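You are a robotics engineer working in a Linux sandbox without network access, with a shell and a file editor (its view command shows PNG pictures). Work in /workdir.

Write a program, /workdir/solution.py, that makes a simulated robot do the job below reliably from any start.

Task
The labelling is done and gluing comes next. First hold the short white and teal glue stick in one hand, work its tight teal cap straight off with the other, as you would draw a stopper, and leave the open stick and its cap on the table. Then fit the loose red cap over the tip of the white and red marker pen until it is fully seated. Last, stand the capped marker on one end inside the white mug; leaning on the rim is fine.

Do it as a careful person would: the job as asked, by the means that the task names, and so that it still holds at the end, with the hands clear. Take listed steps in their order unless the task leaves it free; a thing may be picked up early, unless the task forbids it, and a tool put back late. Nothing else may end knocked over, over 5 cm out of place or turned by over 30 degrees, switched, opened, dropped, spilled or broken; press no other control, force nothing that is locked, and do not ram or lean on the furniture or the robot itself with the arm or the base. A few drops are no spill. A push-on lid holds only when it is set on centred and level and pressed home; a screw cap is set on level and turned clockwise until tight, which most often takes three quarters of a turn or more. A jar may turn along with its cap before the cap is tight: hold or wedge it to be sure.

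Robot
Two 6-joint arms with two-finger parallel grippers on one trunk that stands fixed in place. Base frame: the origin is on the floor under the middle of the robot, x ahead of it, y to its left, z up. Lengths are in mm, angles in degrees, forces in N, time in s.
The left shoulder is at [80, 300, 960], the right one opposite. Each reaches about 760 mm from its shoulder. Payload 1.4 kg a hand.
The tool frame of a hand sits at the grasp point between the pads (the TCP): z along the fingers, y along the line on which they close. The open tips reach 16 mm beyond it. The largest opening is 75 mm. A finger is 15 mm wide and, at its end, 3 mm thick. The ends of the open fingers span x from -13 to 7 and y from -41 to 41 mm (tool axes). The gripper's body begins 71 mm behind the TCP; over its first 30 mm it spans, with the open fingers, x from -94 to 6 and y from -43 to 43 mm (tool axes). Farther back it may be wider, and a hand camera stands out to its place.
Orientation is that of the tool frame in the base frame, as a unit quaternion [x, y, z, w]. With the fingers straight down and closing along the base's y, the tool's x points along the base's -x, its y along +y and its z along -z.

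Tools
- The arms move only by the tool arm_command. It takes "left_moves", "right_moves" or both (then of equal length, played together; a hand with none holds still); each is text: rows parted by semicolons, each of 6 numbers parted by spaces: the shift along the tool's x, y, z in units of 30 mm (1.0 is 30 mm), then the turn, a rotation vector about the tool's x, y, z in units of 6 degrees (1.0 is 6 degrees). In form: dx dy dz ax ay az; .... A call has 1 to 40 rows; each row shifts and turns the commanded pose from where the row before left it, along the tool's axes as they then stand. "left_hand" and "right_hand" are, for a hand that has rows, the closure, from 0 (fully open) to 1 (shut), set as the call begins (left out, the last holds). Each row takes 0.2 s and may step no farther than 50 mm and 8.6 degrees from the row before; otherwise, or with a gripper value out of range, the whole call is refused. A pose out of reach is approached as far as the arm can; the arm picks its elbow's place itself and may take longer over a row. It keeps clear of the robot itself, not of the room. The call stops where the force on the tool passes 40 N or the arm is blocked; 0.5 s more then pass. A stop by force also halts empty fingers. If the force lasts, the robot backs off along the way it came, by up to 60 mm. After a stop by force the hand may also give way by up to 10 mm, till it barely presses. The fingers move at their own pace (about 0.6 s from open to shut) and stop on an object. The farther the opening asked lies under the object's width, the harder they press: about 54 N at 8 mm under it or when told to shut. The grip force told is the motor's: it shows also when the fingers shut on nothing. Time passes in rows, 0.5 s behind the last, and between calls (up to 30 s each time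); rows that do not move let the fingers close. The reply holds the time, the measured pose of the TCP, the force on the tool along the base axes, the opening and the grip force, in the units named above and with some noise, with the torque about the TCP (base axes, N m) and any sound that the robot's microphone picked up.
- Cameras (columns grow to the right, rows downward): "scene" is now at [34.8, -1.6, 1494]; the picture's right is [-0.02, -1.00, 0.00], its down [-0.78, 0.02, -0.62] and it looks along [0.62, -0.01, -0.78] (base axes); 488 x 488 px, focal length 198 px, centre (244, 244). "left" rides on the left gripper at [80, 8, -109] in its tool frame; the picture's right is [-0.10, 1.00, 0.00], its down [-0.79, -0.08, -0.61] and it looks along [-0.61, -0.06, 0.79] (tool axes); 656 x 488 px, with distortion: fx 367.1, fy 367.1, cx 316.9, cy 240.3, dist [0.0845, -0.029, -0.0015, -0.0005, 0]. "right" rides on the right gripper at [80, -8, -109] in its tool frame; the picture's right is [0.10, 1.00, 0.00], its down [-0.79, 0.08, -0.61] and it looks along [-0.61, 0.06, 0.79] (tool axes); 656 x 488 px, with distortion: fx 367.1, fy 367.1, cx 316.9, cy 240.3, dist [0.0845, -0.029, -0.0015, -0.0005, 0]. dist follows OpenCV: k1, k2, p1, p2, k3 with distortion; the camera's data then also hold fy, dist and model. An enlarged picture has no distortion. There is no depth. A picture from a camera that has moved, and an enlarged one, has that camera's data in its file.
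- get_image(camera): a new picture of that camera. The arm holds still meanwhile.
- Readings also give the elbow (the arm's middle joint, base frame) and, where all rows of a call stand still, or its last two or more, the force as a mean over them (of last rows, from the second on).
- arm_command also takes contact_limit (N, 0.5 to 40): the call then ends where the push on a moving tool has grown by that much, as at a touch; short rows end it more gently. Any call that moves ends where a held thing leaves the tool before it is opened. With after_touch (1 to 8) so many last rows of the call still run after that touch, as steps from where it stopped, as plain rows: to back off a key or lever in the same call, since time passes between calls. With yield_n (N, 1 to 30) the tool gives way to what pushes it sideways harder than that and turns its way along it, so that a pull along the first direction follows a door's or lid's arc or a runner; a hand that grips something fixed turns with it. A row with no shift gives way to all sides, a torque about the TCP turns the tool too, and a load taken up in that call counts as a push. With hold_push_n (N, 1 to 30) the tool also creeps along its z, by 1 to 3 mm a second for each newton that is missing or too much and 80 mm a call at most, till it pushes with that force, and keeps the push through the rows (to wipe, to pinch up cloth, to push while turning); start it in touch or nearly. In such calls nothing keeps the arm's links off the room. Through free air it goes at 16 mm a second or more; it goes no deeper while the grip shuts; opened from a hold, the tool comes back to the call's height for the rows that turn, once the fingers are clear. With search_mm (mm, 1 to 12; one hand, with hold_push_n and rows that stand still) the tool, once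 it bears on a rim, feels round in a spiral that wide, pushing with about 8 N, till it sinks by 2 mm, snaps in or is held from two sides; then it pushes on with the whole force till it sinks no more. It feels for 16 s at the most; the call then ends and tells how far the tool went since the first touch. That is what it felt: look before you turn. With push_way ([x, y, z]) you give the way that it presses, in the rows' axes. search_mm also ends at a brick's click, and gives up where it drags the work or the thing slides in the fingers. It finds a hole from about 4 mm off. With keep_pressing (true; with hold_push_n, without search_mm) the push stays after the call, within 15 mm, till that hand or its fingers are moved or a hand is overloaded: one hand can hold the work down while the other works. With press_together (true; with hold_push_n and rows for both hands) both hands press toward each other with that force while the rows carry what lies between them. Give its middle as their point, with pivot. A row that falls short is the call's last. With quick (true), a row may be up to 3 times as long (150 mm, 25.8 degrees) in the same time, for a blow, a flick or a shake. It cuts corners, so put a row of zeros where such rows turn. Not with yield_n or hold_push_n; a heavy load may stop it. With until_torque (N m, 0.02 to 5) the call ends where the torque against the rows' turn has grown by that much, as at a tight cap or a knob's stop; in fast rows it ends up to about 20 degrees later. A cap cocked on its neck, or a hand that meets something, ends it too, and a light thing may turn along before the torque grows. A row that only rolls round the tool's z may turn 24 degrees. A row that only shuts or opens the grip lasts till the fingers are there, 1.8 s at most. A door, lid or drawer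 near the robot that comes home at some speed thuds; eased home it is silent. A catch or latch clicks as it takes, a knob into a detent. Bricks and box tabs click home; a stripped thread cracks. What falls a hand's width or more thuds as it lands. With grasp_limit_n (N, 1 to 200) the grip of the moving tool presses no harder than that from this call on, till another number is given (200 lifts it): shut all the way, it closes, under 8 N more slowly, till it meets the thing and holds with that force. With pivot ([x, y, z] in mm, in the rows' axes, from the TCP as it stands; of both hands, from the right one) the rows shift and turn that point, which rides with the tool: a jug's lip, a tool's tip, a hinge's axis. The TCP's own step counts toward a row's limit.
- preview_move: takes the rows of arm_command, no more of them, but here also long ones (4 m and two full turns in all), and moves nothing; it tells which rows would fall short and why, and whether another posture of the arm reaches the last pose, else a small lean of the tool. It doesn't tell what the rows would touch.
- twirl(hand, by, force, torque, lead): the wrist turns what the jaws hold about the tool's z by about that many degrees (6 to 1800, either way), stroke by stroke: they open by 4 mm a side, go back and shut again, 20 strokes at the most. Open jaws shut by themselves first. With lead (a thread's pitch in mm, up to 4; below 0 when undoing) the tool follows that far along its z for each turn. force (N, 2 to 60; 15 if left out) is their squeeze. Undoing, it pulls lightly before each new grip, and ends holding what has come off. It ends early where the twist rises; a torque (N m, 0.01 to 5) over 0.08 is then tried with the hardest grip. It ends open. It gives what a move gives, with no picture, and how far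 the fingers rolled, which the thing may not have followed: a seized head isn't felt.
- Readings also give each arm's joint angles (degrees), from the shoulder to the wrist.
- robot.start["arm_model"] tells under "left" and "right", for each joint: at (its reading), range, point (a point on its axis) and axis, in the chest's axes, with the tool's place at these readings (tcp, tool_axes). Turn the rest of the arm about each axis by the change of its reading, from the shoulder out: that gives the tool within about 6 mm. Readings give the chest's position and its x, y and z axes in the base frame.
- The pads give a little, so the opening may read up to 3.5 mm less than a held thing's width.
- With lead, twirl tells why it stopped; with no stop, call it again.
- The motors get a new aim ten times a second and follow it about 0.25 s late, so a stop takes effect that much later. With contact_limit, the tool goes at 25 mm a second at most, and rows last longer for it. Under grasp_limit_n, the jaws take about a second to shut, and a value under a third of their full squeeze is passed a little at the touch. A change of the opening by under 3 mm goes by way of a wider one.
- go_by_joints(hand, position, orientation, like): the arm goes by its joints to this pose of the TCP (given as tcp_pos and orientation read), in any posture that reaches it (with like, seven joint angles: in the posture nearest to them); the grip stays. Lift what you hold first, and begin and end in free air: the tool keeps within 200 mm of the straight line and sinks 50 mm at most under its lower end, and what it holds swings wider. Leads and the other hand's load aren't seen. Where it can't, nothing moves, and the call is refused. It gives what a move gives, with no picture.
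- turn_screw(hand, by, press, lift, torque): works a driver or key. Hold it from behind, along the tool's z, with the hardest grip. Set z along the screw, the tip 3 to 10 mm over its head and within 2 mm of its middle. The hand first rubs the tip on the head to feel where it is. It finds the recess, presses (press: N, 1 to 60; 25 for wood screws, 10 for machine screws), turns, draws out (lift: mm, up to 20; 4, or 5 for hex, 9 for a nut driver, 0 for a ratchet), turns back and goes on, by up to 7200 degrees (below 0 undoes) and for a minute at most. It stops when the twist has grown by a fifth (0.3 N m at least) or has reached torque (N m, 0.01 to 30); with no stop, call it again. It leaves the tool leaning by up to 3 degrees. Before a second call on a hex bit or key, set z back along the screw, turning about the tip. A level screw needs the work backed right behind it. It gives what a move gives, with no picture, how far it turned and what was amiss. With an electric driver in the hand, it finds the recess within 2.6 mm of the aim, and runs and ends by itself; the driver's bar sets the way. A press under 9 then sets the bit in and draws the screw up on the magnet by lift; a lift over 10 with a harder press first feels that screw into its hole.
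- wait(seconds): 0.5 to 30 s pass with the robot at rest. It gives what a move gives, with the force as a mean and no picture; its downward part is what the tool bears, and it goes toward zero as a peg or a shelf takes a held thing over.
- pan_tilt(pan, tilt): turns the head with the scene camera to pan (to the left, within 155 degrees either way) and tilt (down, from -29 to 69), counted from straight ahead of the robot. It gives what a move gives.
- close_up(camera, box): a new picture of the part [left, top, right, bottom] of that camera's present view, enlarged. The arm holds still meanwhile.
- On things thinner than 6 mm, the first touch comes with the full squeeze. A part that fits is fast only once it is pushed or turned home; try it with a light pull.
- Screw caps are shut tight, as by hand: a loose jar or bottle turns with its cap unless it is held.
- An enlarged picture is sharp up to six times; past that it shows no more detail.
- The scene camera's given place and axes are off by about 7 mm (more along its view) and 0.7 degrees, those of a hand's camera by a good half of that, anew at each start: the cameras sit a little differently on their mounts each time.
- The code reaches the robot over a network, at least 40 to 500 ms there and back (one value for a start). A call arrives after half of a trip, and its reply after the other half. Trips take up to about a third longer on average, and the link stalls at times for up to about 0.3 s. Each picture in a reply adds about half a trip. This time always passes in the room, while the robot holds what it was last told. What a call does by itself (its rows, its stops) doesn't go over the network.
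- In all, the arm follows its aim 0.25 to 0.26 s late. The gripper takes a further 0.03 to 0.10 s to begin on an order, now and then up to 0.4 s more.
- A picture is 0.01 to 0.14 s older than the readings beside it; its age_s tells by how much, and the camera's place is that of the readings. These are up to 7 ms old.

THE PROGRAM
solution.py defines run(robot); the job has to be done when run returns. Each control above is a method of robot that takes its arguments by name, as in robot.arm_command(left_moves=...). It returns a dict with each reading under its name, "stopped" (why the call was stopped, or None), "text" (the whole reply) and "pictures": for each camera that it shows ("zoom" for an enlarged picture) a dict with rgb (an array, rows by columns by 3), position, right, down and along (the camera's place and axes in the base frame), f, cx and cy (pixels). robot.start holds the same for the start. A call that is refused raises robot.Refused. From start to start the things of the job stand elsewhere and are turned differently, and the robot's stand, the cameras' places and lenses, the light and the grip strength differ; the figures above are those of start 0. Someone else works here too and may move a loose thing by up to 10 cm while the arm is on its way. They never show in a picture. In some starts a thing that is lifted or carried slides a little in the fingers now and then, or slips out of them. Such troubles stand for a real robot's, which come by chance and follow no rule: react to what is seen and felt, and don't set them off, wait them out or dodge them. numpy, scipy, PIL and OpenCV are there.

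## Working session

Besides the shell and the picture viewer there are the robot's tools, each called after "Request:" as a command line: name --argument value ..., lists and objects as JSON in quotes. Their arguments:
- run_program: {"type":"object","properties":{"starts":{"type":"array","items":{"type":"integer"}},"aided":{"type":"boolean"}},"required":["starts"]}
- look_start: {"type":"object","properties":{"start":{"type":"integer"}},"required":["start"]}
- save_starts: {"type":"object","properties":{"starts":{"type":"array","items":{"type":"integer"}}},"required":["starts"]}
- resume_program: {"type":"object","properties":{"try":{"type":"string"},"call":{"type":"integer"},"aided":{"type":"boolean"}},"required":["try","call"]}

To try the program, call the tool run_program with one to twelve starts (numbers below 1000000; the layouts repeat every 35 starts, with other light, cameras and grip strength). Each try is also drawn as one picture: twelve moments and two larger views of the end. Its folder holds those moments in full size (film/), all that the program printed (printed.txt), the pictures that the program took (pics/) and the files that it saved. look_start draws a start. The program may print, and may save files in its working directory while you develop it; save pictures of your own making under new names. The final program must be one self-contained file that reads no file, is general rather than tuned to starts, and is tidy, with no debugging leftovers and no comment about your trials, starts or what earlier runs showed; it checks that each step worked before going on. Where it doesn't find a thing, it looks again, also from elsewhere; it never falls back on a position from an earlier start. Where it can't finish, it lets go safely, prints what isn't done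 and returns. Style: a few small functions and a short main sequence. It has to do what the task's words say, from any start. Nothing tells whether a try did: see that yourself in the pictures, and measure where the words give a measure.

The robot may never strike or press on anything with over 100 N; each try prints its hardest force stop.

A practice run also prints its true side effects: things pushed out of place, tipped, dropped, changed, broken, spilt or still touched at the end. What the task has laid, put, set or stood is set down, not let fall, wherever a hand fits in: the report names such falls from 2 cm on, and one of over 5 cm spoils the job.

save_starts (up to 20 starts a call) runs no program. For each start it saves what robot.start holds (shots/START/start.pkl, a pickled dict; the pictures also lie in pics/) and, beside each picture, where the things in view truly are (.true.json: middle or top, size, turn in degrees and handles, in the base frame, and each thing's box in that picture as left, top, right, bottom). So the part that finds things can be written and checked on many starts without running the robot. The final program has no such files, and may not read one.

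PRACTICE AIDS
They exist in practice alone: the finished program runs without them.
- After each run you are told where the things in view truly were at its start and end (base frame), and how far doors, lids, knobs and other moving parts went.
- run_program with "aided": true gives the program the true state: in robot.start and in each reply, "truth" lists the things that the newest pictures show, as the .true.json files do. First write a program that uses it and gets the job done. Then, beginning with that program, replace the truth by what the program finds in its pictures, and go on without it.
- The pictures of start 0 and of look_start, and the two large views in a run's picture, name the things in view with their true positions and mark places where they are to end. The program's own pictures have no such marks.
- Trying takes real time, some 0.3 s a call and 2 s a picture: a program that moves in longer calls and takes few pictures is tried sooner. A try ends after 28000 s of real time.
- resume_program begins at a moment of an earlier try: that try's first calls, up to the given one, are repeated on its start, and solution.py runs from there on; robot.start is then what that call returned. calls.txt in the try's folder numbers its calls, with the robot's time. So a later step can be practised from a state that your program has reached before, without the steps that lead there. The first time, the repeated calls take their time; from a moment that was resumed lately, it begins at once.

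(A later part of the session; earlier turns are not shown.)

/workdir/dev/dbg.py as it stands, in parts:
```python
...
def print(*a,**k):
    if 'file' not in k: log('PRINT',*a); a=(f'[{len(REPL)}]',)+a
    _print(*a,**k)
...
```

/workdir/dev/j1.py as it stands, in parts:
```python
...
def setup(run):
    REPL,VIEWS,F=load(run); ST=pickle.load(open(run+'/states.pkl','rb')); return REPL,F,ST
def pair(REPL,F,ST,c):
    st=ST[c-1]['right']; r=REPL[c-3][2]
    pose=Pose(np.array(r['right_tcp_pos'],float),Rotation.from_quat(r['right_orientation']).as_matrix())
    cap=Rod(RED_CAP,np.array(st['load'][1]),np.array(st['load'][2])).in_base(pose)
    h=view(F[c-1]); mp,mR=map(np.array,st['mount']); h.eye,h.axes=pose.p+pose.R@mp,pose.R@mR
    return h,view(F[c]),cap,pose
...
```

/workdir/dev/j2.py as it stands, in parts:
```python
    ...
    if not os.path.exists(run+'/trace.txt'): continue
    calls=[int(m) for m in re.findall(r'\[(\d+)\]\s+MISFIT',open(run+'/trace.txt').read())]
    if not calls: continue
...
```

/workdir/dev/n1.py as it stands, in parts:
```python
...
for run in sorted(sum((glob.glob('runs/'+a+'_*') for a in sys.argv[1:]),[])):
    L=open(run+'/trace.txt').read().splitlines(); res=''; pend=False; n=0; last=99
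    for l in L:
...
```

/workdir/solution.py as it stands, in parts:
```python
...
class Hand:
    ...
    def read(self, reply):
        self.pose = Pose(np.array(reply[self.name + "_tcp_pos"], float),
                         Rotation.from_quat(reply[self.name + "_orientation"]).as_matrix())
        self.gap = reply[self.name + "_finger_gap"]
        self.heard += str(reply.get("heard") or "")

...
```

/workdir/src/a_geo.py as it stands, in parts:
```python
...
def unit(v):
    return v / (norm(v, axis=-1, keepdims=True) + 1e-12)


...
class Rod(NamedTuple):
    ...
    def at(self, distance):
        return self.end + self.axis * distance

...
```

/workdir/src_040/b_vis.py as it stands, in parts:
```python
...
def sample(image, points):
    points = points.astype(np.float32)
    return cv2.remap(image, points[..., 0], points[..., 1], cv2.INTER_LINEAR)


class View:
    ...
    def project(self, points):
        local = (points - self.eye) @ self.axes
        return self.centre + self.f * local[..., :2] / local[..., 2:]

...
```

View /workdir/v/m.png

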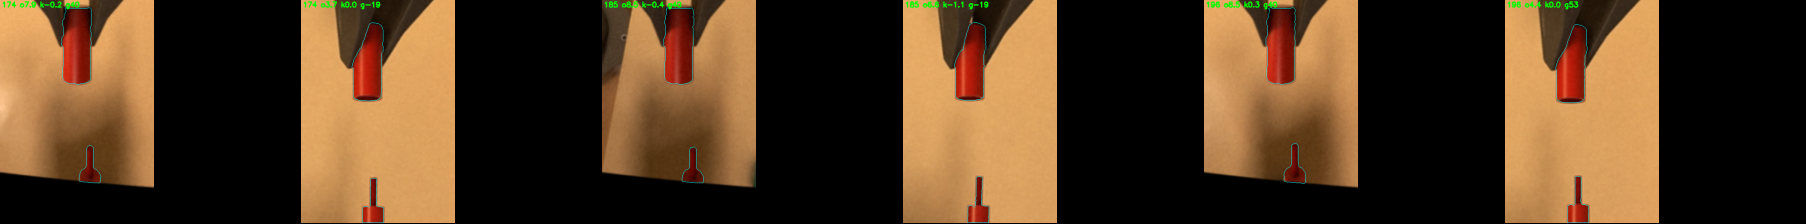

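```bash
cd /workdir && cat src/a_geo.py src/b_vis.py
```

```text
"""Open the glue stick, cap the marker and stand it in the mug.

The scene camera finds the things, the hand cameras guide each grasp, and every
step is checked before the next begins. Lengths are in mm, angles in degrees.
"""
from itertools import count, product
from typing import NamedTuple

import cv2
import numpy as np
from numpy.linalg import norm
from scipy.spatial import cKDTree
from scipy.spatial.transform import Rotation
from scipy.stats import siegelslopes

X, Y, Z = np.eye(3)
CIRCLE = np.array([[np.cos(angle), np.sin(angle), 0] for angle in np.radians(range(0, 360, 10))])
TABLE = 750          # height of the table top
WORK_HEIGHT = 860    # where the two hands work together
TRAVEL_HEIGHT = 895  # clear of all that stands on the table
SPAN = 510           # an arm stretched farther than this reads forces that are not there
OPEN = 45            # finger gap for going round a thing
SHOULDER, NECK, NIB = 98.4, 117, 17  # where the marker's barrel and neck end, and the length of its nib
MUG_RADIUS, MUG_HEIGHT, MUG_DEPTH = 40.2, 95, 87
# The line from the right hand to the left while both hold the same thing, and where their fingers point then,
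# so that the wrists have room and the hand cameras pass each other.
WORK_LINE = np.array([0.174, 0.985, 0])
LEFT_FACING, RIGHT_FACING = np.array([0.81, -0.14, -0.57]), np.array([-0.21, 0.04, -0.98])


class Shape(NamedTuple):
    """A round thing. Its place for the fingers and its parts (from, to, radius, coloured) count from one end."""
    name: str
    colour: str
    hand: str
    hold: float
    parts: tuple


BARREL = ((0, 9, 8.16, True), (9, 98.4, 8.5, False))
MARKER = Shape("marker", "red", "left", 25, BARREL + ((98.4, NECK, 6.12, True), (NECK, NECK + NIB, 1.85, True)))
CAPPED_MARKER = Shape("capped marker", "red", "left", 25, BARREL + ((98.4, 140.4, 8.1, True),))
RED_CAP = Shape("red cap", "red", "right", 11, ((0, 42, 8.1, True),))
GLUE_CAP = Shape("glue cap", "teal", "right", 11, ((0, 27.8, 9.85, True),))
GLUE = Shape("glue stick", "teal", "right", 11, GLUE_CAP.parts + ((27.8, 79.4, 10.3, False), (79.4, 88, 9.85, True)))
OPEN_GLUE = Shape("open glue stick", "teal", "left", 25, ((0, 8.6, 9.85, True), (8.6, 60.2, 10.3, False),
                                                          (60.2, 72, 8.5, True), (72, 82, 7.5, False)))
CAPS = (RED_CAP, GLUE_CAP)

# Outline of an open finger as its own camera sees it (tool frame).
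FINGER_OUTLINE = np.array([[4.9, 45.2, -11.2], [6.2, 39.85, 13.7], [4.5, 37.9, 15.4],
                           [-4.4, 37.4, 13.7], [-19.3, 37.6, -1.1]])
# Balls that cover a hand with half-open fingers and its camera: x, y, z, radius (tool frame).
HAND_BALLS = np.array([[-4, 26, 3, 12], [-4, -26, 3, 12], [-25, 25, -40, 25], [-25, -25, -40, 25],
                       [-78, 27, -87, 26], [-78, -27, -87, 26], [-44, 0, -105, 55], [-44, 0, -170, 50],
                       [80, 0, -115, 32]])


class Trouble(Exception):
    """A step did not work out."""


# ---------------------------------------------------------------- geometry

def unit(v):
    return v / (norm(v, axis=-1, keepdims=True) + 1e-12)


def across(v, axis):
    """The part of v that is square to a unit axis."""
    return v - axis * (v @ axis)


def turn(vector):
    return Rotation.from_rotvec(vector, degrees=True).as_matrix()


def turn_between(a, b):
    return Rotation.from_matrix(b @ a.T).as_rotvec(degrees=True)


class Pose(NamedTuple):
    p: np.ndarray
    R: np.ndarray

    def moved(self, shift, spin=(0, 0, 0), lever=0 * Z):
        """Shifted, and turned about the point at the end of `lever`."""
        return Pose(self.p + shift + lever - turn(spin) @ lever, turn(spin) @ self.R)

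    def toward(self, other, share):
        return self.moved((other.p - self.p) * share, turn_between(self.R, other.R) * share)


class Rod(NamedTuple):
    """Where a round thing is: its held end and the direction to its other end."""
    shape: Shape
    end: np.ndarray
    axis: np.ndarray

    @property
    def length(self):
        return self.shape.parts[-1][1]

    @property
    def radius(self):
        return self.shape.parts[0][2]

    @property
    def middle(self):
        return self.at(self.length / 2)

    @property
    def tip(self):
        return self.at(self.length)

    def at(self, distance):
        return self.end + self.axis * distance

    def moved(self, shift):
        return self._replace(end=self.end + shift)

    def reversed(self):
        return Rod(self.shape, self.tip, -self.axis)

    def in_tool(self, pose):
        return Rod(self.shape, (self.end - pose.p) @ pose.R, self.axis @ pose.R)

    def in_base(self, pose):
        return Rod(self.shape, pose.p + pose.R @ self.end, pose.R @ self.axis)


def tool_axes(axis, tilt, facing=-Z):
    """Tool axes for holding a rod: fingers along `facing`, then leant toward the rod's axis by `tilt`."""
    fingers = unit(across(facing, axis))
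    return np.column_stack([axis, np.cross(fingers, axis), fingers]) @ turn(Y * tilt)


def posture(side, pose):
    """How an arm takes a pose: the span of its upper arm and forearm, and the angles of its last five joints."""
    wrist = pose.p - pose.R @ [44, 0, 166.3] - [60, 300 * side, 960]
    out = unit(across(wrist, Z))
    normal, fingers = np.cross(Z, out), pose.R[:, 2]
    link = unit(across(fingers, normal))
    far, high = (wrist - 74 * link) @ out - 20, (wrist - 74 * link) @ Z
    bend = np.arccos(np.clip((far ** 2 + high ** 2 - 264 ** 2 - 252 ** 2) / (2 * 264 * 252), -1, 1))
    shoulder = np.degrees(np.arctan2(far, high) - np.arctan2(252 * np.sin(bend), 264 + 252 * np.cos(bend)))
    elbow = np.degrees(bend) + 13.75
    pitch = np.degrees(np.arctan2(link @ out, link @ Z)) % 360 - shoulder - elbow
    yaw = np.degrees(np.arcsin(fingers @ normal))
    roll = np.degrees(np.arccos(np.clip(np.cross(normal, link) @ pose.R[:, 0], -1, 1)))
    return np.hypot(far, high), shoulder, elbow, pitch, yaw, roll


def reach_margin(side, pose):
    """How far a pose lies inside an arm's joint ranges, in degrees; 2 mm of reach count as a degree."""
    span, shoulder, elbow, pitch, yaw, roll = posture(side, pose)
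    return min((SPAN - span) / 2 - 3, 118 - shoulder, 165 - elbow, 82 - abs(pitch), 88 - abs(yaw), 118 - roll)


# ---------------------------------------------------------------- seeing

def sample(image, points):
    points = points.astype(np.float32)
    return cv2.remap(image, points[..., 0], points[..., 1], cv2.INTER_LINEAR)


class View:
    """A picture without distortion, with its camera's place."""

    def __init__(self, reply):
        picture, = reply["pictures"].values()
        self.f, self.centre = picture["f"], np.array([picture["cx"], picture["cy"]])
        self.eye = np.array(picture["position"], float)
        self.axes = np.column_stack([picture["right"], picture["down"], picture["along"]])
        rgb = np.ascontiguousarray(picture["rgb"], np.float32)
        valid = np.ones(rgb.shape[:2], np.float32)
        if "dist" in picture:
            lens = np.array([[self.f, 0, picture["cx"]], [0, picture["fy"], picture["cy"]], [0, 0, 1]])
            rgb, valid = (cv2.undistort(image, lens, np.array(picture["dist"], float)) for image in (rgb, valid))
        self.rgb = cv2.GaussianBlur(rgb, (0, 0), 0.7)
        self.valid = cv2.erode(valid, np.ones((11, 11)), borderValue=0)
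        red, green, blue = np.log(self.rgb + 6).transpose(2, 0, 1)
        self.redness = redness = red - green - np.clip(np.median(red - green), 0.1, 0.45)
        blueness = blue - green - np.clip(np.median(blue - green), -0.6, -0.2)
        odd = (np.hypot(redness, blueness) > 0.35) | (green < np.median(green) - 0.9)
        self.masks = {"red": np.float32(redness > 0.45), "teal": np.float32((redness < -0.52) & (blueness < 0.3)),
                      "not table": np.float32(odd)}

    def depth(self, points):
        return (points - self.eye) @ self.axes[:, 2]

    def project(self, points):
        local = (points - self.eye) @ self.axes
        return self.centre + self.f * local[..., :2] / local[..., 2:]

    def ray(self, pixels):
        return (pixels - self.centre) / self.f @ self.axes[:, :2].T + self.axes[:, 2]

    def at_height(self, pixels, height):
        ray = self.ray(pixels)
        return self.eye + ray * (height - self.eye[2]) / ray[..., 2:]

    def normals(self, points, tangents):
        """Directions in the picture that are square to the edges through these points."""
        return unit(self.project(points + 0.1 * tangents) - self.project(points)) @ [[0, 1], [-1, 0]]

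    def shows(self, pixels):
        return sample(self.valid, pixels[None])[0] > 0.99

    def patches(self, colour):
        contours, _ = cv2.findContours(np.uint8(self.masks[colour]), cv2.RETR_EXTERNAL, cv2.CHAIN_APPROX_NONE)
        return [contour[:, 0].astype(float) for contour in contours if cv2.contourArea(contour) > 15]

    def edges(self, colour):
        """Edge points of the patches of one colour, to a fraction of a pixel, and their outward normals."""
        patches = self.patches(colour)
        points = np.vstack(patches)
        normals = unit(np.vstack([np.roll(p, -2, 0) - np.roll(p, 2, 0) for p in patches])) @ [[0, 1], [-1, 0]]
        steps = np.arange(-3, 3.1, 0.5)
        change = np.diff(sample(self.rgb, points[:, None] + steps[:, None] * normals[:, None]), axis=1)
        weight = (4 * (change @ [1, -1.35, 0]) ** 2 + (change ** 2).sum(2)) ** 1.5 + 1e-9
        points += normals * (weight @ (steps[1:] - 0.25) / weight.sum(1))[:, None]
        shown = self.shows(points)
        return points[shown], normals[shown]

    def contrast(self, points, tangents, blur, channel):
        """How fast the brightness changes across the edges through these points."""
        light = cv2.GaussianBlur(np.log(self.rgb[..., channel] + 10), (0, 0), blur)
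        slope = sample(np.dstack(np.gradient(light)[::-1]), self.project(points))
        return (slope * self.normals(points, tangents)).sum(-1)


def outline(view, rod, step=0.8):
    """The visible edges of a rod's coloured parts: points, their pixels and their outward normals."""
    sight = view.eye - rod.end
    front = unit(across(sight, rod.axis))
    flank = np.cross(rod.axis, front)
    parts = ((0, 0, 0, False),) + rod.shape.parts + ((0, 0, 0, False),)
    edges = []
    for before, (start, stop, radius, coloured), after in zip(parts, parts[1:], parts[2:]):
        if not coloured:
            continue
        half = np.arccos(min(radius / (sight @ front), 0.9))
        for sign, where, (_, _, next_radius, next_coloured) in ((-1, start, before), (1, stop, after)):
            out = front * np.cos(half) + sign * flank * np.sin(half)
            edges.append((rod.at(np.arange(start + step / 2, stop, step)[:, None]) + radius * out, out, rod.axis))
            faces_us = sign * (sight @ rod.axis - where) > 0
            ring = max(radius, next_radius) if faces_us else radius
            arc = (half, 2 * np.pi - half) if faces_us and next_radius < radius - 2 else (-half, half)
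            angle = np.arange(*arc, step / ring)
            aside = np.abs(np.sin(angle)) * ring
            angle = angle[(aside <= radius) & (aside >= next_radius * next_coloured), None]
            edges.append((rod.at(where) + ring * (front * np.cos(angle) + flank * np.sin(angle)),
                          sign * rod.axis, flank * np.cos(angle) - front * np.sin(angle)))
    points, outward, tangents = np.concatenate([np.broadcast_arrays(*edge) for edge in edges], axis=1)
    pixels, normals = view.project(points), view.normals(points, tangents)
    normals *= np.sign(((view.project(points + 0.1 * outward) - pixels) * normals).sum(1))[:, None]
    return points, pixels, normals


def slide(view, rod):
    """Shift a rod a little across the view to where its outline encloses its colour best."""
    _, pixels, normals = outline(view, rod, 2)
    scale = view.f / view.depth(rod.middle)
    shifts = np.mgrid[-14:15:2, -14:15:2].reshape(2, -1).T
    pixels = pixels + scale * shifts[:, None]
    mask = view.masks[rod.shape.colour]
    score = sum(sample(mask, pixels - normals * scale * width) - sample(mask, pixels + normals * scale * width)
                for width in (1.5, 4)).mean(1)
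    return score.max(), rod.moved(view.axes[:, :2] @ shifts[score.argmax()])


def fit(view, rod, play, swing):
    """Fit a rod to the picture's edges, trusting the guess to `play` mm and `swing` degrees.

    Returns the share of its outline that lies on edges, and the fitted rod."""
    seen, seen_normals = view.edges(rod.shape.colour)
    if len(seen) < 10:
        return 0, rod
    guess = rod
    trust = np.diag(np.r_[np.ones(3) / play, np.ones(3) / np.radians(swing)] ** 2)
    for slack in np.r_[np.geomspace(4 * view.f / view.depth(rod.middle), 0.7, 10), 0.7, 0.7]:
        points, pixels, normals = outline(view, rod)
        near = 2 + slack
        apart, pair = cKDTree(np.c_[pixels, near * normals]).query(np.c_[seen, near * seen_normals])
        miss = ((seen - pixels[pair]) * normals[pair]).sum(1)
        local = (points[pair] - view.eye) @ view.axes
        slope = np.c_[normals[pair], -(normals[pair] * local[:, :2]).sum(1) / local[:, 2]]
        slope = slope * view.f / local[:, 2:] @ view.axes.T
        slope = np.c_[slope, np.cross(points[pair] - rod.middle, slope)]
        weight = 0.1 * (apart < 3 * near) / (slack * (1 + (miss / slack) ** 2)) ** 2
        back = np.r_[guess.middle - rod.middle, np.cross(rod.axis, guess.axis)]
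        change = np.linalg.solve(slope.T * weight @ slope + trust, slope.T * weight @ miss + trust @ back)
        axis = turn(np.degrees(change[3:])) @ rod.axis
        rod = Rod(rod.shape, rod.middle + change[:3] - axis * rod.length / 2, axis)
    shown = view.shows(pixels)
    found = cKDTree(np.c_[seen, 2 * seen_normals]).query(np.c_[pixels, 2 * normals])[0] < 2
    return (found & shown).sum() / max(shown.sum(), 60), rod


def best_fit(view, guesses, play, swing, least):
    likely = sorted((slide(view, rod) for rod in guesses), key=lambda pair: -pair[0])[:5]
    share, rod = max((fit(view, rod, play, swing) for _, rod in likely), key=lambda pair: pair[0], default=(0, None))
    return rod if share >= least else None


def spot(view, *expected, within=30, least=0.3):
    """The rod as the picture shows it near where it is expected, or None."""
    guesses, shape = [], expected[0].shape
    for rod, patch, (start, stop, _, coloured) in product(expected, view.patches(shape.colour), shape.parts):
        part = rod.at((start + stop) / 2)
        shift = view.eye + view.ray(patch.mean(0)) * view.depth(part) - part
        if coloured and norm(shift) < within:
            guesses.append(rod.moved(shift))
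    return best_fit(view, [*expected, *guesses], 15, 5, least) if view.patches(shape.colour) else None


def on_table(view, shape):
    """The thing wherever it lies or stands on the table in this picture, or None.

    A cap's ends look alike, so a lying one is taken to point to the left or toward the robot."""
    model, is_cap = Rod(shape, np.zeros(3), X), shape in CAPS
    lying = [Rod(shape, Z * model.radius, turn(Z * yaw) @ X) for yaw in np.arange(45, 225 if is_cap else 405, 7.5)]
    standing = [Rod(shape, Z * model.length, -Z)] * is_cap
    guesses = []
    for patch in view.patches(shape.colour):
        plain = sample(view.masks[shape.colour], np.linspace(patch, patch.mean(0), 6)[2:]).mean() > 0.8
        if plain and 12 < norm(np.ptp(view.at_height(patch, TABLE), axis=0)) < 130:
            for rod, (start, stop, _, _) in product(standing + lying, shape.parts[::2]):
                part = rod.at((start + stop) / 2)
                guesses.append(rod.moved(view.at_height(patch.mean(0), TABLE + part[2]) - part))
    return best_fit(view, guesses, 6, 3, 0.7)


def joint(view, cap):
    """How the marker's neck lies to the cap's mouth, from the width and middle of the red along the cap's line.

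    Returns the direction that the picture measures in, the offset and kink that way, and the gap."""
    side = unit(np.cross(cap.tip - view.eye, cap.axis))
    along, aside = np.arange(-45, 85, 0.5), np.arange(-45, 45, 0.1)
    red = sample(view.redness, view.project(cap.at(cap.length + along[:, None, None]) + aside[:, None] * side)) > 0.5
    _, labels, boxes, _ = cv2.connectedComponentsWithStats(np.uint8(red))
    red &= ((boxes[:, 0] > 0) & (boxes[:, 0] + boxes[:, 2] < len(aside)) & (boxes[:, 4] > 1000))[labels]
    first, last = aside[red.argmax(1)], aside[::-1][red[:, ::-1].argmax(1)]
    width, middle = (last - first) * red.any(1), (first + last) / 2
    wide = np.flatnonzero(width > 1.74 * cap.radius)
    rim = max(np.split(wide, np.flatnonzero(np.diff(wide) > 3) + 1), key=len)
    if len(rim) < 10:
        raise Trouble("the red cap is not in sight")
    tip = np.flatnonzero((width > 2) & (along > along[rim[-1]] + 2))[:80]
    neck = tip[width[tip] > 0.68 * np.median(width[rim])]
    gap = along[max(neck, default=rim[-1])] - along[rim[-1]] - (NECK - SHOULDER)
    lines = [siegelslopes(middle[rows], along[rows] - along[rim[-1]] - max(gap, 0))
             for rows in (rim[-44:-2], tip[:-4] if len(tip) > 14 else rim[-44:-2])]
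    kink, offset = np.subtract(lines[1][:2], lines[0][:2])
    return side, offset, kink, gap


def mug_rim(view, near, within):
    """The middle of the mug's rim, which shows as a bright ring over a round foot, or None."""
    best = np.array([*near[:2], TABLE + MUG_HEIGHT])
    blur = 0.9 * view.f / view.depth(best)
    for step, span in ((3, within), (0.7, 5)):
        steps = np.arange(-span, span + 0.1, step)
        rims = best + np.array(list(product(steps, steps, [0])))[:, None]
        edges = (view.contrast(rims + CIRCLE * radius - Z * depth, np.cross(Z, CIRCLE), blur, 2)
                 for radius, depth in ((MUG_RADIUS - 5, 0), (MUG_RADIUS, 0), (MUG_RADIUS - 3, MUG_HEIGHT - 6)))
        inner, outer, foot = (edge / (np.abs(edge) + 0.01) for edge in edges)
        score = inner.mean(1) - outer.mean(1) - 0.5 * foot[:, CIRCLE[:, 0] < 0].mean(1)
        best = rims[score.argmax(), 0]
    return best if score.max() > 1.15 else None


def camera_shift(view, pose):
    """How far a hand's camera sits from its given place (tool axes), judged by the open fingers."""
    points, tangents = [], []
    for side in (1, -1):
        corners = FINGER_OUTLINE * [1, side, 1]
        for a, b, number in zip(corners, corners[1:], (12, 4, 6, 8)):
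            points += [a + (b - a) * (i + 0.5) / number for i in range(number)]
            tangents += [side * unit(b - a)] * number
    best = np.zeros(3)
    for step, span, blur in ((1.25, 12, 1.8), (0.25, 6, 1)):
        shifts = best + step * np.array(list(product(range(-span, span + 1), repeat=3)))
        edge = view.contrast(pose.p + (points - shifts[:, None]) @ pose.R.T, tangents @ pose.R.T, blur, 0)
        best = shifts[(edge / np.sqrt(np.abs(edge) + 0.005)).mean(1).argmax()]
    return best
```

```bash
cd /workdir && cat src/c_hand.py src/d_bench.py
```

```text
# ---------------------------------------------------------------- moving

class Hand:
    """One arm: its measured pose, the pose that it is told to hold (aim) and what it carries (load)."""

    def __init__(self, robot, name, side):
        self.robot, self.name, self.side = robot, name, side
        self.heard = ""
        self.read(robot.wait(seconds=0.5))
        self.aim = self.pose
        self.mount = self.load = None

    def read(self, reply):
        self.pose = Pose(np.array(reply[self.name + "_tcp_pos"], float),
                         Rotation.from_quat(reply[self.name + "_orientation"]).as_matrix())
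        self.gap = reply[self.name + "_finger_gap"]
        self.heard += str(reply.get("heard") or "")

    @property
    def held(self):
        return self.load.in_base(self.pose)

    def outward(self, point):
        return unit(across(point - [60, 300 * self.side, 0], Z))

    def placing(self, rod, facing=-Z):
        """The pose that brings the load to where this rod is, with the fingers toward `facing`."""
        R = tool_axes(rod.axis, 0, facing) @ tool_axes(self.load.axis, 0, Z).T
        return Pose(rod.end - R @ self.load.end, R)

    def look(self):
        self.read(self.robot.wait(seconds=0.5))
        view = View(self.robot.get_image(camera=self.name))
        p, R = self.pose
        if self.mount is None:
            self.mount = Pose((view.eye - p) @ R + camera_shift(view, self.pose), R.T @ view.axes)
        view.eye, view.axes = p + R @ self.mount.p, R @ self.mount.R
        return view

    def check_load(self):
        """Make sure that the load is still there, and see how a long one has slid or swung in the fingers."""
        shape, end, axis = self.load
        if abs(self.gap - 2 * self.load.radius) > 4:
            raise Trouble(f"the {self.name} hand does not hold the {shape.name}")
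        if shape not in CAPS:
            view = self.look()
            swung = [Rod(shape, turn(Y * angle) @ across(end, Y), turn(Y * angle) @ unit(across(axis, Y)))
                     for angle in (0, -12, 12, -24, 24)]
            rod = spot(view, *(rod.in_base(self.pose) for rod in swung), within=20, least=0.5)
            self.load = rod.in_tool(self.pose) if rod else self.load

    def grip(self, gap, force=200):
        self.read(self.robot.arm_command(**{self.name + "_moves": "; ".join(["0 0 0 0 0 0"] * 5),
                                            self.name + "_hand": 1 - gap / 75}, grasp_limit_n=force))

    def release(self):
        self.grip(min(self.gap + 5, OPEN))
        self.grip(OPEN)
        self.load = None

    def go(self, pose, step=30):
        too_far = max(posture(self.side, pose)[0] - SPAN, 0)
        move({self: pose.moved(-self.outward(pose.p) * too_far)}, step)

    def nudge(self, pose):
        """Move by what is missing to a pose, keeping the lead that the soft joints need."""
        self.go(self.aim.moved(pose.p - self.pose.p, turn_between(self.pose.R, pose.R)), 10)

    def settle(self, pose, tries=3):
        for _ in range(tries):
            if norm(pose.p - self.pose.p) > 1.5 or norm(turn_between(self.pose.R, pose.R)) > 1.5:
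                self.nudge(pose)

    def steer(self, point, shift, spin):
        """Shift a point that rides with the tool, and turn about it, creeping on until the sticky joints follow."""
        lever, goal = (point - self.pose.p) @ self.pose.R, Pose(point, self.pose.R).moved(shift, spin)
        for _ in range(15):
            point = self.pose.p + self.pose.R @ lever
            miss, twist = goal.p - point, turn_between(self.pose.R, goal.R)
            if norm(miss) < 0.7 and norm(twist) < 1.5:
                return
            self.go(self.aim.moved(np.clip(miss, -6, 6), twist * (norm(twist) > 1.2), self.aim.R @ lever))

    def lower(self, lag):
        """Lower the load until it rests on something, which shows when the arm falls behind by `lag`."""
        lags = []
        while not lags or lags[-1] < min(lags[-6:]) + lag:
            if len(lags) > 20:
                raise Trouble(f"the {self.load.shape.name} met nothing to rest on")
            self.go(self.aim.moved(-Z * 4))
            lags.append(self.pose.p[2] - self.aim.p[2])
        self.go(self.aim.moved(Z * lag))


def play(paths):
    """Run one hand or both through lists of poses, in one call. Tells whether all were within reach."""
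    moves = {}
    for hand, path in paths.items():
        rows = [np.r_[(b.p - a.p) @ a.R / 30, turn_between(a.R, b.R) @ a.R / 6]
                for a, b in zip([hand.aim] + path, path + path[-1:])]
        moves[hand.name + "_moves"] = "; ".join(" ".join(f"{value:.5f}" for value in row) for row in rows)
    reply = hand.robot.arm_command(**moves)
    reached = not any("out of reach" in key for key in reply)
    for hand, path in paths.items():
        hand.read(reply)
        hand.aim = path[-1] if reached and not reply["stopped"] else hand.pose
    for hand in paths:
        if hand.load and hand.gap < 5:
            lost, hand.load = hand.load, None
            raise Trouble(f"the {lost.shape.name} slipped out of the {hand.name} hand")
    if reply["stopped"]:
        raise Trouble(f"a move ended early: {reply['stopped']}")
    return reached


def move(goals, step=30):
    """Take one hand or both straight to their goals, `step` mm a row. Tells whether they were within reach."""
    rows = max(max(norm(goal.p - hand.aim.p) / step, norm(turn_between(hand.aim.R, goal.R)) / 6)
               for hand, goal in goals.items())
    shares = np.linspace(0, 1, int(min(rows + 1.999, 40)))[1:]
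    paths = {hand: [hand.aim.toward(goal, share) for share in shares] for hand, goal in goals.items()}
    return play(paths) if len(shares) else True


def raised(hand, pose):
    """A pose above this one in which the hand and its load clear all that stands on the table."""
    lowest = min(pose.p[2], hand.load.in_base(pose).tip[2] if hand.load else np.inf)
    up = Z * max(TRAVEL_HEIGHT - lowest, 0)
    options = [pose.moved(up - hand.outward(pose.p) * back) for back in (0, 20, 40, 60)]
    return max(options, key=lambda option: min(reach_margin(hand.side, option), 3))


def travel(goals):
    """Take one hand or both up, over and down to their goals. A wide turn goes by the middle of the wrist's range."""
    reached = move({hand: raised(hand, hand.aim) for hand in goals}, 20)
    for hand, goal in goals.items():
        if reached and norm(turn_between(hand.aim.R, goal.R)) > 120:
            half_way = (hand.aim.p + goal.p) / 2
            move({hand: raised(hand, Pose(half_way, tool_axes(-hand.outward(half_way), 0)))})
    if not (reached and move({hand: raised(hand, goal) for hand, goal in goals.items()}) and move(goals, 20)):
        raise Trouble("a hand did not get to where it was sent")


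# ---------------------------------------------------------------- the table

class Bench:
    """The robot at the table, with its latest overview of what is there."""

    def __init__(self, robot):
        self.robot = robot
        self.hands = self.left, self.right = Hand(robot, "left", 1), Hand(robot, "right", -1)
        robot.pan_tilt(pan=0, tilt=55)
        self.scene = View(robot.get_image(camera="scene"))
        self.homes = {}    # where each thing was first seen
        self.laid = set()  # the things that have been set down
        self.retries = 0   # failed tries of the present step; the next one is planned with wider margins

    def prepare(self):
        """Find where the hands' cameras sit, over the bare table, and half close the fingers."""
        travel({hand: Pose(np.array([330, 420 * hand.side, 930]), tool_axes(-X, 0)) for hand in self.hands})
        for hand in self.hands:
            hand.look()
            hand.grip(OPEN)

    def zoom(self, point, half):
        size = min(half * self.scene.f / self.scene.depth(point), 200)
        middle = np.clip(self.scene.project(point), size, len(self.scene.rgb) - size)
        return View(self.robot.close_up(camera="scene", box=[int(v) for v in np.r_[middle - size, middle + size]]))

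    def park(self):
        travel({hand: Pose(np.array([440, 390 * hand.side, 920]), tool_axes(-Y * hand.side, 25, turn(Y * -25) @ -Z))
                for hand in self.hands})

    def survey(self):
        """With the hands aside, map the covered part of the table and what stands up from it."""
        self.park()
        view = self.overview = self.zoom(np.array([570, 0, TABLE]), 340)
        self.mug = mug_rim(view, (700, 50), 250)
        grid = np.mgrid[200:900:6, -450:450:6, TABLE:TABLE + 1].T[0]
        pixels = view.project(grid)
        covered = [grid[sample((1 - view.masks["not table"]) * view.valid, pixels) < 0.5]]
        solid, standing = [np.zeros(3)], True
        for height in range(5, 100, 10):
            standing &= sample(view.masks["red"] + view.masks["teal"], view.project(grid + Z * height)) > 0.5
            solid.append(grid[standing] + Z * height)
        if self.mug is not None:
            covered += [self.mug - Z * MUG_HEIGHT + CIRCLE * radius for radius in (30, 70)]
            solid += [self.mug - Z * depth + CIRCLE * radius
                      for depth, radius in ((0, 40), (20, 65), (50, 70), (80, 55))]
        self.covered, self.solid = cKDTree(np.vstack(covered)), cKDTree(np.vstack(solid))

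    def views(self):
        """Pictures of the table: the overview, then closer ones, then from the hands."""
        self.survey()
        yield self.overview
        for x, y in product((400, 700), (0, 250, -250)):
            yield self.zoom(np.array([x, y, TABLE]), 190)
        for hand in self.hands:
            travel({hand: Pose(np.array([500, 200 * hand.side, 940]), tool_axes(-X, 0))})
            yield hand.look()
            yield self.zoom(np.array([500, 480 * hand.side, TABLE]), 230)

    def find(self, shape):
        for view in self.views():
            rod = on_table(view, shape)
            if rod:
                rod = on_table(self.zoom(rod.middle, 110), shape) or rod
                self.homes.setdefault(shape, rod.middle)
                self.strike_out(rod)
                return rod
        raise Trouble(f"the {shape.name} is nowhere to be seen")

    def strike_out(self, rod):
        """Take a thing that is about to be picked up off the maps."""
        along = np.clip((self.solid.data - rod.end) @ rod.axis, 0, rod.length)
        self.solid = cKDTree(self.solid.data[norm(self.solid.data - rod.at(along[:, None]), axis=1) > 35])
        ends = self.overview.project(np.array([rod.end, rod.tip]))
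        cv2.line(self.overview.masks[rod.shape.colour], *ends.astype(int).tolist(), color=0, thickness=24)

    def find_mug(self):
        for view in self.views():
            rim = mug_rim(view, (700, 50), 330) if self.mug is None else self.mug
            if rim is not None:
                return rim
        raise Trouble("the mug is nowhere to be seen")

    def room(self, rod):
        """How much bare table lies round a rod's place."""
        return self.covered.query([[x, y, TABLE] for x, y, _ in (rod.end, rod.middle, rod.tip)])[0].min()

    def clearance(self, pose):
        """How far a hand in this pose stays from what stands on the table."""
        return (self.solid.query(pose.p + HAND_BALLS[:, :3] @ pose.R.T)[0] - HAND_BALLS[:, 3]).min()

    def ease(self, hand, pose):
        """How well a pose lies within reach and clear of other things; below zero it does not."""
        return min(reach_margin(hand.side, pose), self.clearance(pose) / 3)


# ---------------------------------------------------------------- taking and laying down

def stands(rod):
    return rod.axis[2] < -0.7


def end_grasp(rod, facing=-Z, tilt=30):
    """The hold near a rod's end that leaves its other end free to work on."""
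    depth = 0 if stands(rod) else 6.5
    return Pose(rod.at(rod.shape.hold) - unit(across(facing, rod.axis)) * depth,
                tool_axes(rod.axis, tilt, facing))


def working_grasps(hand, rod):
    if stands(rod):
        return [end_grasp(rod._replace(axis=-Z), turn(Z * yaw) @ hand.outward(rod.end), tilt)
                for tilt, yaw in product((48, 54), (0, 20, -20, 40, -40))]
    return [end_grasp(rod).moved(0, Z * skew) for skew in (0, 6, -6, 12, -12)]


def plain_grasps(hand, rod):
    if stands(rod):
        return working_grasps(hand, rod)
    return [Pose(rod.at(rod.length * share) + Z * 7, turn(Z * skew) @ tool_axes(rod.axis * way, tilt))
            for skew, tilt, share, way in product((0, 12, -12, 24, -24), (0, 20, -20, 35, -35),
                                                  (0.45, 0.25, 0.65, 0.15), (1, -1))]


def way_back(rod, grasp):
    """The side from which a hand comes to a thing on the table, so that its camera has the thing in view."""
    return -grasp.R[:, 2] if stands(rod) else Z


def easiest(bench, hands, rod, grasps):
    """The first grasp that is easy enough, or else the easiest: its ease, hand and pose."""
    options = [(min(bench.ease(hand, pose), bench.ease(hand, pose.moved(way_back(rod, pose) * 75)), 4), hand, pose)
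               for hand in hands for pose in grasps(hand, rod)]
    return max(options, key=lambda option: option[0])


def close_in(hand, rod, grasp, back, doubt):
    """From 75 mm `back` of a grasp, go in by the hand's camera and take hold of a rod known to `doubt` mm."""
    wanted = rod.in_tool(grasp)
    where = -wanted.end @ wanted.axis
    for distance, within in ((35, doubt), (8, 15), (0, 10)):
        view = hand.look()
        farther = unit(rod.middle - view.eye) * 0.4 * within
        seen = spot(view, rod, rod.moved(-farther), rod.moved(farther), within=within)
        if not seen or norm(seen.middle - rod.middle) > within or seen.axis @ rod.axis < 0.96:
            raise Trouble(f"the {rod.shape.name} is not where it was")
        spin = 0 * Z if stands(rod) else np.degrees(np.cross(grasp.R @ wanted.axis, seen.axis))
        rod, grasp = seen, grasp.moved(0, spin)
        grasp = grasp.moved(rod.at(where) - wanted.in_base(grasp).at(where))
        hand.settle(grasp.moved(back * distance), 3 if distance else 2)
    miss = grasp.p - hand.pose.p
    if norm(across(miss, back)) > 6 or abs(miss @ back) > 11:
        raise Trouble(f"the {hand.name} hand does not get at the {rod.shape.name}")
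    hand.grip(0, force=7)
    hand.grip(0)
    hand.load = Rod(rod.shape, across(wanted.end, Y), unit(across(wanted.axis, Y)))
    hand.check_load()


def take(hand, rod, grasp):
    back = way_back(rod, grasp)
    travel({hand: grasp.moved(back * 75)})
    close_in(hand, rod, grasp, back, 55)
    hand.go(hand.aim.moved(Z * 60), 12)
    hand.check_load()


def shift_elsewhere(bench, rod):
    """Pick a thing up with a hand that gets at it, a free one if possible, and lay it where it should be."""
    ease, hand, grasp = easiest(bench, sorted(bench.hands, key=lambda hand: bool(hand.load)), rod, plain_grasps)
    if ease < -2:
        raise Trouble(f"no hand gets at the {rod.shape.name}")
    if hand.load:
        lay_down(bench, hand)
    take(hand, rod, grasp)
    lay_down(bench, hand)


def shows_mouth(bench, hand):
    """Turn the free end of a cap toward the scene camera, and tell whether it is hollow."""
    travel({hand: hand.placing(Rod(hand.load.shape, np.array([300, -170, 900]), unit(np.array([-2, 8, 5]))))})
    view = bench.zoom(hand.held.middle, 100)
    cap = spot(view, hand.held, within=50)
    if not cap:
        raise Trouble(f"the {hand.load.shape.name} does not show in the {hand.name} hand")
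    ring = CIRCLE @ tool_axes(cap.axis, 0).T[::-1]
    shades = sample(view.rgb[..., 0], view.project(cap.tip + np.arange(1, cap.radius - 0.5)[:, None, None] * ring))
    return np.percentile(shades, 15) < 0.7 * np.percentile(shades, 90)


def fetch(bench, shape):
    """Get a thing into its hand by its end. If it lies badly for that, lay it somewhere better first."""
    hand = getattr(bench, shape.hand)
    for holder in bench.hands:
        if holder.load and holder.load.shape is shape:
            if holder is hand and hand.load.axis[0] > 0.45 and hand.load.end @ hand.load.axis > -shape.hold - 9:
                return
            lay_down(bench, holder)
    for _ in range(4):
        rod = bench.find(shape)
        ease, _, grasp = easiest(bench, [hand], rod, working_grasps)
        if ease < min(1 + 1.5 * bench.retries, 4):
            shift_elsewhere(bench, rod)
            continue
        take(hand, rod, grasp)
        if shape is not RED_CAP or stands(rod) or shows_mouth(bench, hand):
            return
        hand.load = hand.load.reversed()
        lay_down(bench, hand)
    raise Trouble(f"the {hand.name} hand does not get at the {shape.name}")


def free_place(bench, hand):
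    """The pose that sets a hand's load on bare table: the glue's parts where it lay, other things within easy reach."""
    load, options = hand.load, []
    owner = getattr(bench, load.shape.hand)
    keep = load.shape.colour == GLUE.colour
    near = bench.homes[GLUE] if keep else (400, 120 * owner.side, TABLE)
    tilt = np.degrees(np.arcsin(load.axis[2]))
    for x, y, yaw in product(range(260, 620, 20), range(-340, 350, 20), (0, 45, 90)):
        point = np.array([x, y, TABLE])
        if load.shape in CAPS and tilt > 42:
            rod = Rod(load.shape, point + Z * load.length, -Z)
            pose, regrasp = hand.placing(rod, hand.outward(point)), end_grasp(rod, owner.outward(point), 48)
        else:
            axis = turn(Z * (180 + (90 - yaw) * owner.side)) @ turn(Y * max(tilt - 38, 0)) @ X
            rod = Rod(load.shape, point + Z * load.radius - (axis + Z * axis[2]) * load.length / 2, axis)
            pose, regrasp = hand.placing(rod), end_grasp(rod)
        ease = min((bench.room(rod) - 35) / 2, bench.ease(hand, pose), bench.ease(owner, regrasp), 7)
        options.append((ease - (norm(point - near) / 100) ** 2 - yaw / (4 if keep else 20), pose))
    return max(options, key=lambda option: option[0])[1]


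def lay_down(bench, hand):
    bench.survey()
    hand.check_load()
    travel({hand: free_place(bench, hand).moved(Z * 28)})
    hand.check_load()
    hand.lower(8)
    bench.laid.add(hand.load.shape)
    hand.release()
    hand.go(hand.aim.moved(Z * 60), 12)


def empty_hands(bench):
    for hand in bench.hands:
        if hand.load:
            lay_down(bench, hand)
```

```bash
cd /workdir && cat dev/j1.py && cat dev/dbg.py
```

```text
"""j1.py RUN calls... : what joint() sees (calls = the zoom call of a misfit)"""
import sys,pickle,glob,json
from show import *
def setup(run):
    REPL,VIEWS,F=load(run); ST=pickle.load(open(run+'/states.pkl','rb')); return REPL,F,ST
def pair(REPL,F,ST,c):
    st=ST[c-1]['right']; r=REPL[c-3][2]
    pose=Pose(np.array(r['right_tcp_pos'],float),Rotation.from_quat(r['right_orientation']).as_matrix())
    cap=Rod(RED_CAP,np.array(st['load'][1]),np.array(st['load'][2])).in_base(pose)
    h=view(F[c-1]); mp,mR=map(np.array,st['mount']); h.eye,h.axes=pose.p+pose.R@mp,pose.R@mR
    return h,view(F[c]),cap,pose
if __name__=='__main__':
    run='runs/'+sys.argv[1]; D=setup(run); ims=[]
    for c in map(int,sys.argv[2:]):
        h,s,cap,pose=pair(*D,c)
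        for v in (h,s):
            side=unit(np.cross(cap.tip-v.eye,cap.axis))
            along,aside=np.arange(-45,85,0.25),np.arange(-45,45,0.25)
            P=v.project(cap.at(cap.length+along[:,None,None])+aside[:,None]*side)
            im=np.clip(sample(v.rgb,P)[...,::-1]*1.3,0,255).astype(np.uint8).copy()
            m=np.uint8(sample(v.redness,P)>0.4)
            cv2.drawContours(im,cv2.findContours(m,cv2.RETR_LIST,1)[0],-1,(255,255,0),1)
            try: o=joint(v,cap); t='%d o%.1f k%.1f g%.0f'%(c,o[1],np.degrees(o[2]),o[3]); print(t,o[0].round(2))
            except Trouble as e: t=str(e)
            cv2.putText(im,t,(4,16),0,0.55,(0,255,0),2); ims.append(im)
    mont(ims,'v/m.png',min(len(ims),6),300)

# ================= development only
import pickle, time, sys, traceback
np.set_printoptions(precision=2, suppress=True, linewidth=220)
LOGF=open('trace.txt','w'); REPL=[]; VIEWS=[]; TRUTH={}
def log(*a): print(f'[{len(REPL)}]',*a,file=LOGF,flush=True)
STATES=[]; HANDS={}
def state():
    return {n:dict(aim=[v.tolist() for v in h.aim],mount=h.mount and [v.tolist() for v in h.mount],load=h.load and [h.load.shape.name,h.load.end.tolist(),h.load.axis.tolist()]) for n,h in HANDS.items()}
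_hi=Hand.__init__
def _hinit(s,*a): _hi(s,*a); HANDS[s.name]=s
Hand.__init__=_hinit
QUIET=[0]
_st=Hand.steer
def _steer(s,point,shift,*a):
    n=len(REPL); lever=(point-s.pose.p)@s.pose.R; QUIET[0]=1
    try: return _st(s,point,shift,*a)
    finally: QUIET[0]=0; log('   STEER',shift,'calls',len(REPL)-n,'left',point+shift-s.pose.p-s.pose.R@lever,'lead',s.aim.p-s.pose.p,'L',REPL[-1][2]['left_tcp_pos'])
Hand.steer=_steer
class Spy:
    def __init__(s,r): s._r=r; s.Refused=r.Refused; s.start=r.start; TRUTH.update({t['name']:t for t in r.start.get('truth',[])})
    def __getattr__(s,n):
        f=getattr(s._r,n)
        def call(**kw):
            STATES.append(state()); r=f(**kw); REPL.append((n,kw,{k:v for k,v in r.items() if k!='pictures'}))
            TRUTH.update({t['name']:dict(t,call=len(REPL)) for t in r.get('truth',[])})
            extra={k:v for k,v in r.items() if not k.startswith(('left_','right_','chest','head','left joints','right joints')) and k not in('text','pictures','truth','clock') and v is not None}
            if extra and n in('arm_command','wait'): log('   EXTRA',extra)
            return r
        return call
def true(*names):
    for n in names:
        t=TRUTH.get(n)
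        if t: log('      TRUE',n,t['centre'],'yaw',t['yaw'],'tilt',t['tilt'],t['foot_top_z'],'@',t.get('call'))
_play=play
def play(paths,**o):
    try: return _play(paths,**o)
    finally:
        r=REPL[-1][2]; who='<'.join([f.name for f in traceback.extract_stack()[-2:-8:-1] if f.name not in('go','move','run','wrapper','<module>') and f.name[0]!='_'][:3])
        for h,g in ({} if QUIET[0] else paths).items():
            g=g[-1]; log(' mv',h.name[0],who,'at',h.pose.p.round(1).tolist(),'lead',(g.p-h.pose.p).round(1).tolist(),turn_between(h.pose.R,g.R).round(1).tolist(),'F',r.get(h.name+'_wrist_force'),'gap',h.gap,'marg %.0f'%reach_margin(h.side,g))
_best=best_fit; _fit=fit; SH=[]
def fit(*a):
    r=_fit(*a); SH.append(r); return r
def best_fit(view,guesses,play,swing,least):
    SH.clear(); r=_best(view,guesses,play,swing,least)
    if SH:
        s,q=max(SH,key=lambda x:x[0]); log('   fit',q.shape.name,'share %.2f'%s,'OK' if r else 'REJECT','end',q.end,'axis',q.axis.round(3).tolist())
        VIEWS.append((view.call,view.eye,view.axes,tuple(q.shape),q.end,q.axis,s))
    return r
def _wrap(name,after=()):
    f=globals()[name]
    def wrapper(*a,**k):
        r=f(*a,**k); log('  ',name.upper(),r if not isinstance(r,dict) else [v.p for v in r.values()]); true(*after); return r
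    globals()[name]=wrapper
_mf=misfit
def misfit(b):
    r=_mf(b); log('   MISFIT off',r[0],'spin',r[1],'gap %.1f'%r[2]); true('marker pen','marker pen cap'); return r
0; _wrap('mug_rim',('marker pen cap','mug')); _wrap('meeting_poses'); _wrap('strain')
_cl=Hand.check_load
def _check(s): _cl(s); log('   LOAD',s.name,s.load.shape.name,s.load.end,s.load.axis,'gap',s.gap,'held mid',s.held.middle)
Hand.check_load=_check
_print=print
def print(*a,**k):
    if 'file' not in k: log('PRINT',*a); a=(f'[{len(REPL)}]',)+a
    _print(*a,**k)
_vi=View.__init__
def _init(s,reply): _vi(s,reply); s.call=len(REPL)
View.__init__=_init
_run=run
def run(robot):
    t=time.time()
    try: _run(Spy(robot))
    except Exception: log(traceback.format_exc()); print('CRASH',traceback.format_exc()[-300:])
    finally:
        pickle.dump((REPL,VIEWS),open('log.pkl','wb')); pickle.dump(STATES,open('states.pkl','wb')); log('real %.0f s'%(time.time()-t))
```

```bash
cd /workdir && export PYTHONPATH=$PYTHONPATH:dev && cat > dev/j9.py <<'E'
from j1 import *
run='runs/040_start146'; D=setup(run)
for c in (174,185,196):
    h,view,cap,pose=pair(*D,c)
    side = unit(np.cross(cap.tip - view.eye, cap.axis))
    along, aside = np.arange(-45, 85, 0.5), np.arange(-45, 45, 0.1)
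    red = sample(view.redness, view.project(cap.at(cap.length + along[:, None, None]) + aside[:, None] * side)) > 0.5
    _, labels, boxes, _ = cv2.connectedComponentsWithStats(np.uint8(red))
    print(boxes)
E
python dev/j9.py
```

```text
[[     0      0    900    260 218223]
 [   297     27    182     91  12424]
 [   398    208     83     52   2710]
 [   357    241     36     19    643]]
[[     0      0    900    260 217884]
 [   300     26    182     91  12656]
 [   474     55     10      4     22]
 [   414    206     87     54   2837]
 [   376    240     32     20    601]]
[[     0      0    900    260 218013]
 [   295     29    183     91  12337]
 [   364    206    123     54   3650]]
```

```bash
cd /workdir && export PYTHONPATH=$PYTHONPATH:dev && cat > dev/j10.py <<'E'
from j1 import *
import re,inspect
import solution as S
src=open('src/b_vis.py').read(); a=src.index('def joint'); b=src.index('def mug_rim'); J=src[a:b]
def mk(code):
    g=dict(globals()); exec(code,g); return g['joint']
old=mk(J); new=mk(J.replace('np.arange(-45, 85, 0.5)','np.arange(-45, 100, 0.5)').replace('> 1000','> 500'))
n=0
for run in sorted(glob.glob('runs/03[34]_*')+glob.glob('runs/040_*')):
    try: calls=[int(m) for m in re.findall(r'\[(\d+)\]\s+MISFIT',open(run+'/trace.txt').read())]; D=setup(run)
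    except Exception as e: continue
    for c in calls:
        try: h,s,cap,pose=pair(*D,c)
        except Exception as e: continue
        for nm,v in (('h',h),('s',s)):
            try: o=old(v,cap); w=new(v,cap)
            except Trouble as e: print(run,c,e); continue
            n+=1
            if abs(o[1]-w[1])>0.7 or abs(o[2]-w[2])>0.04 or (nm=='s' and abs(o[3]-w[3])>1.5 and not 45<o[3]<w[3]<75):
                print(run[5:],c,nm,'old %.1f %.1f %.1f'%(o[1],np.degrees(o[2]),o[3]),'new %.1f %.1f %.1f'%(w[1],np.degrees(w[2]),w[3]))
print(n)
E
timeout 550 python dev/j10.py | tail -40
```

```text
034_start132 180 h old 0.0 0.0 -18.6 new -7.2 -4.6 -18.6
034_start133 201 s old 0.0 0.0 -18.6 new 7.4 -8.2 -18.6
034_start133 214 s old 0.0 0.0 -18.6 new 9.4 -9.9 -18.6
040_start146 174 s old 3.7 0.0 -18.6 new 3.5 -0.8 62.4
040_start146 185 s old 6.6 -1.1 -18.6 new 5.3 -1.6 62.9
674
```

```bash
cd /workdir && export PYTHONPATH=$PYTHONPATH:dev && sed -i "s/.replace('np.arange(-45, 85, 0.5)','np.arange(-45, 100, 0.5)').replace('> 1000','> 500')/.replace('(boxes[:, 4] > 1000)','((boxes[:, 4] > 1000) | (boxes[:,1]+boxes[:,3]==len(along)))')/" dev/j10.py && grep -n "new=mk" dev/j10.py && timeout 550 python dev/j10.py | tail -40; grep -h MISFIT runs/0{33,34,40}_*/trace.txt | awk '{g=$NF; if (g>35) print g}' | sort -n | tr '\n' ' '
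```

```text
7:old=mk(J); new=mk(J.replace('(boxes[:, 4] > 1000)','((boxes[:, 4] > 1000) | (boxes[:,1]+boxes[:,3]==len(along)))'))
040_start146 174 s old 3.7 0.0 -18.6 new 3.6 -0.9 53.9
040_start146 185 s old 6.6 -1.1 -18.6 new 5.5 -1.6 54.4
674
48.4 50.9 51.4 51.9 51.9 51.9 51.9 52.4 52.9 53.9 54.4 55.4 55.4 55.4 55.4 56.9 56.9 56.9 57.4 57.9 57.9 57.9 57.9 58.4 58.4 58.9 59.4 59.9 59.9 60.9 60.9 61.9 61.9 62.4 62.4 63.9 63.9 64.9 64.9 65.4 65.9 66.4 66.4 67.4 
```

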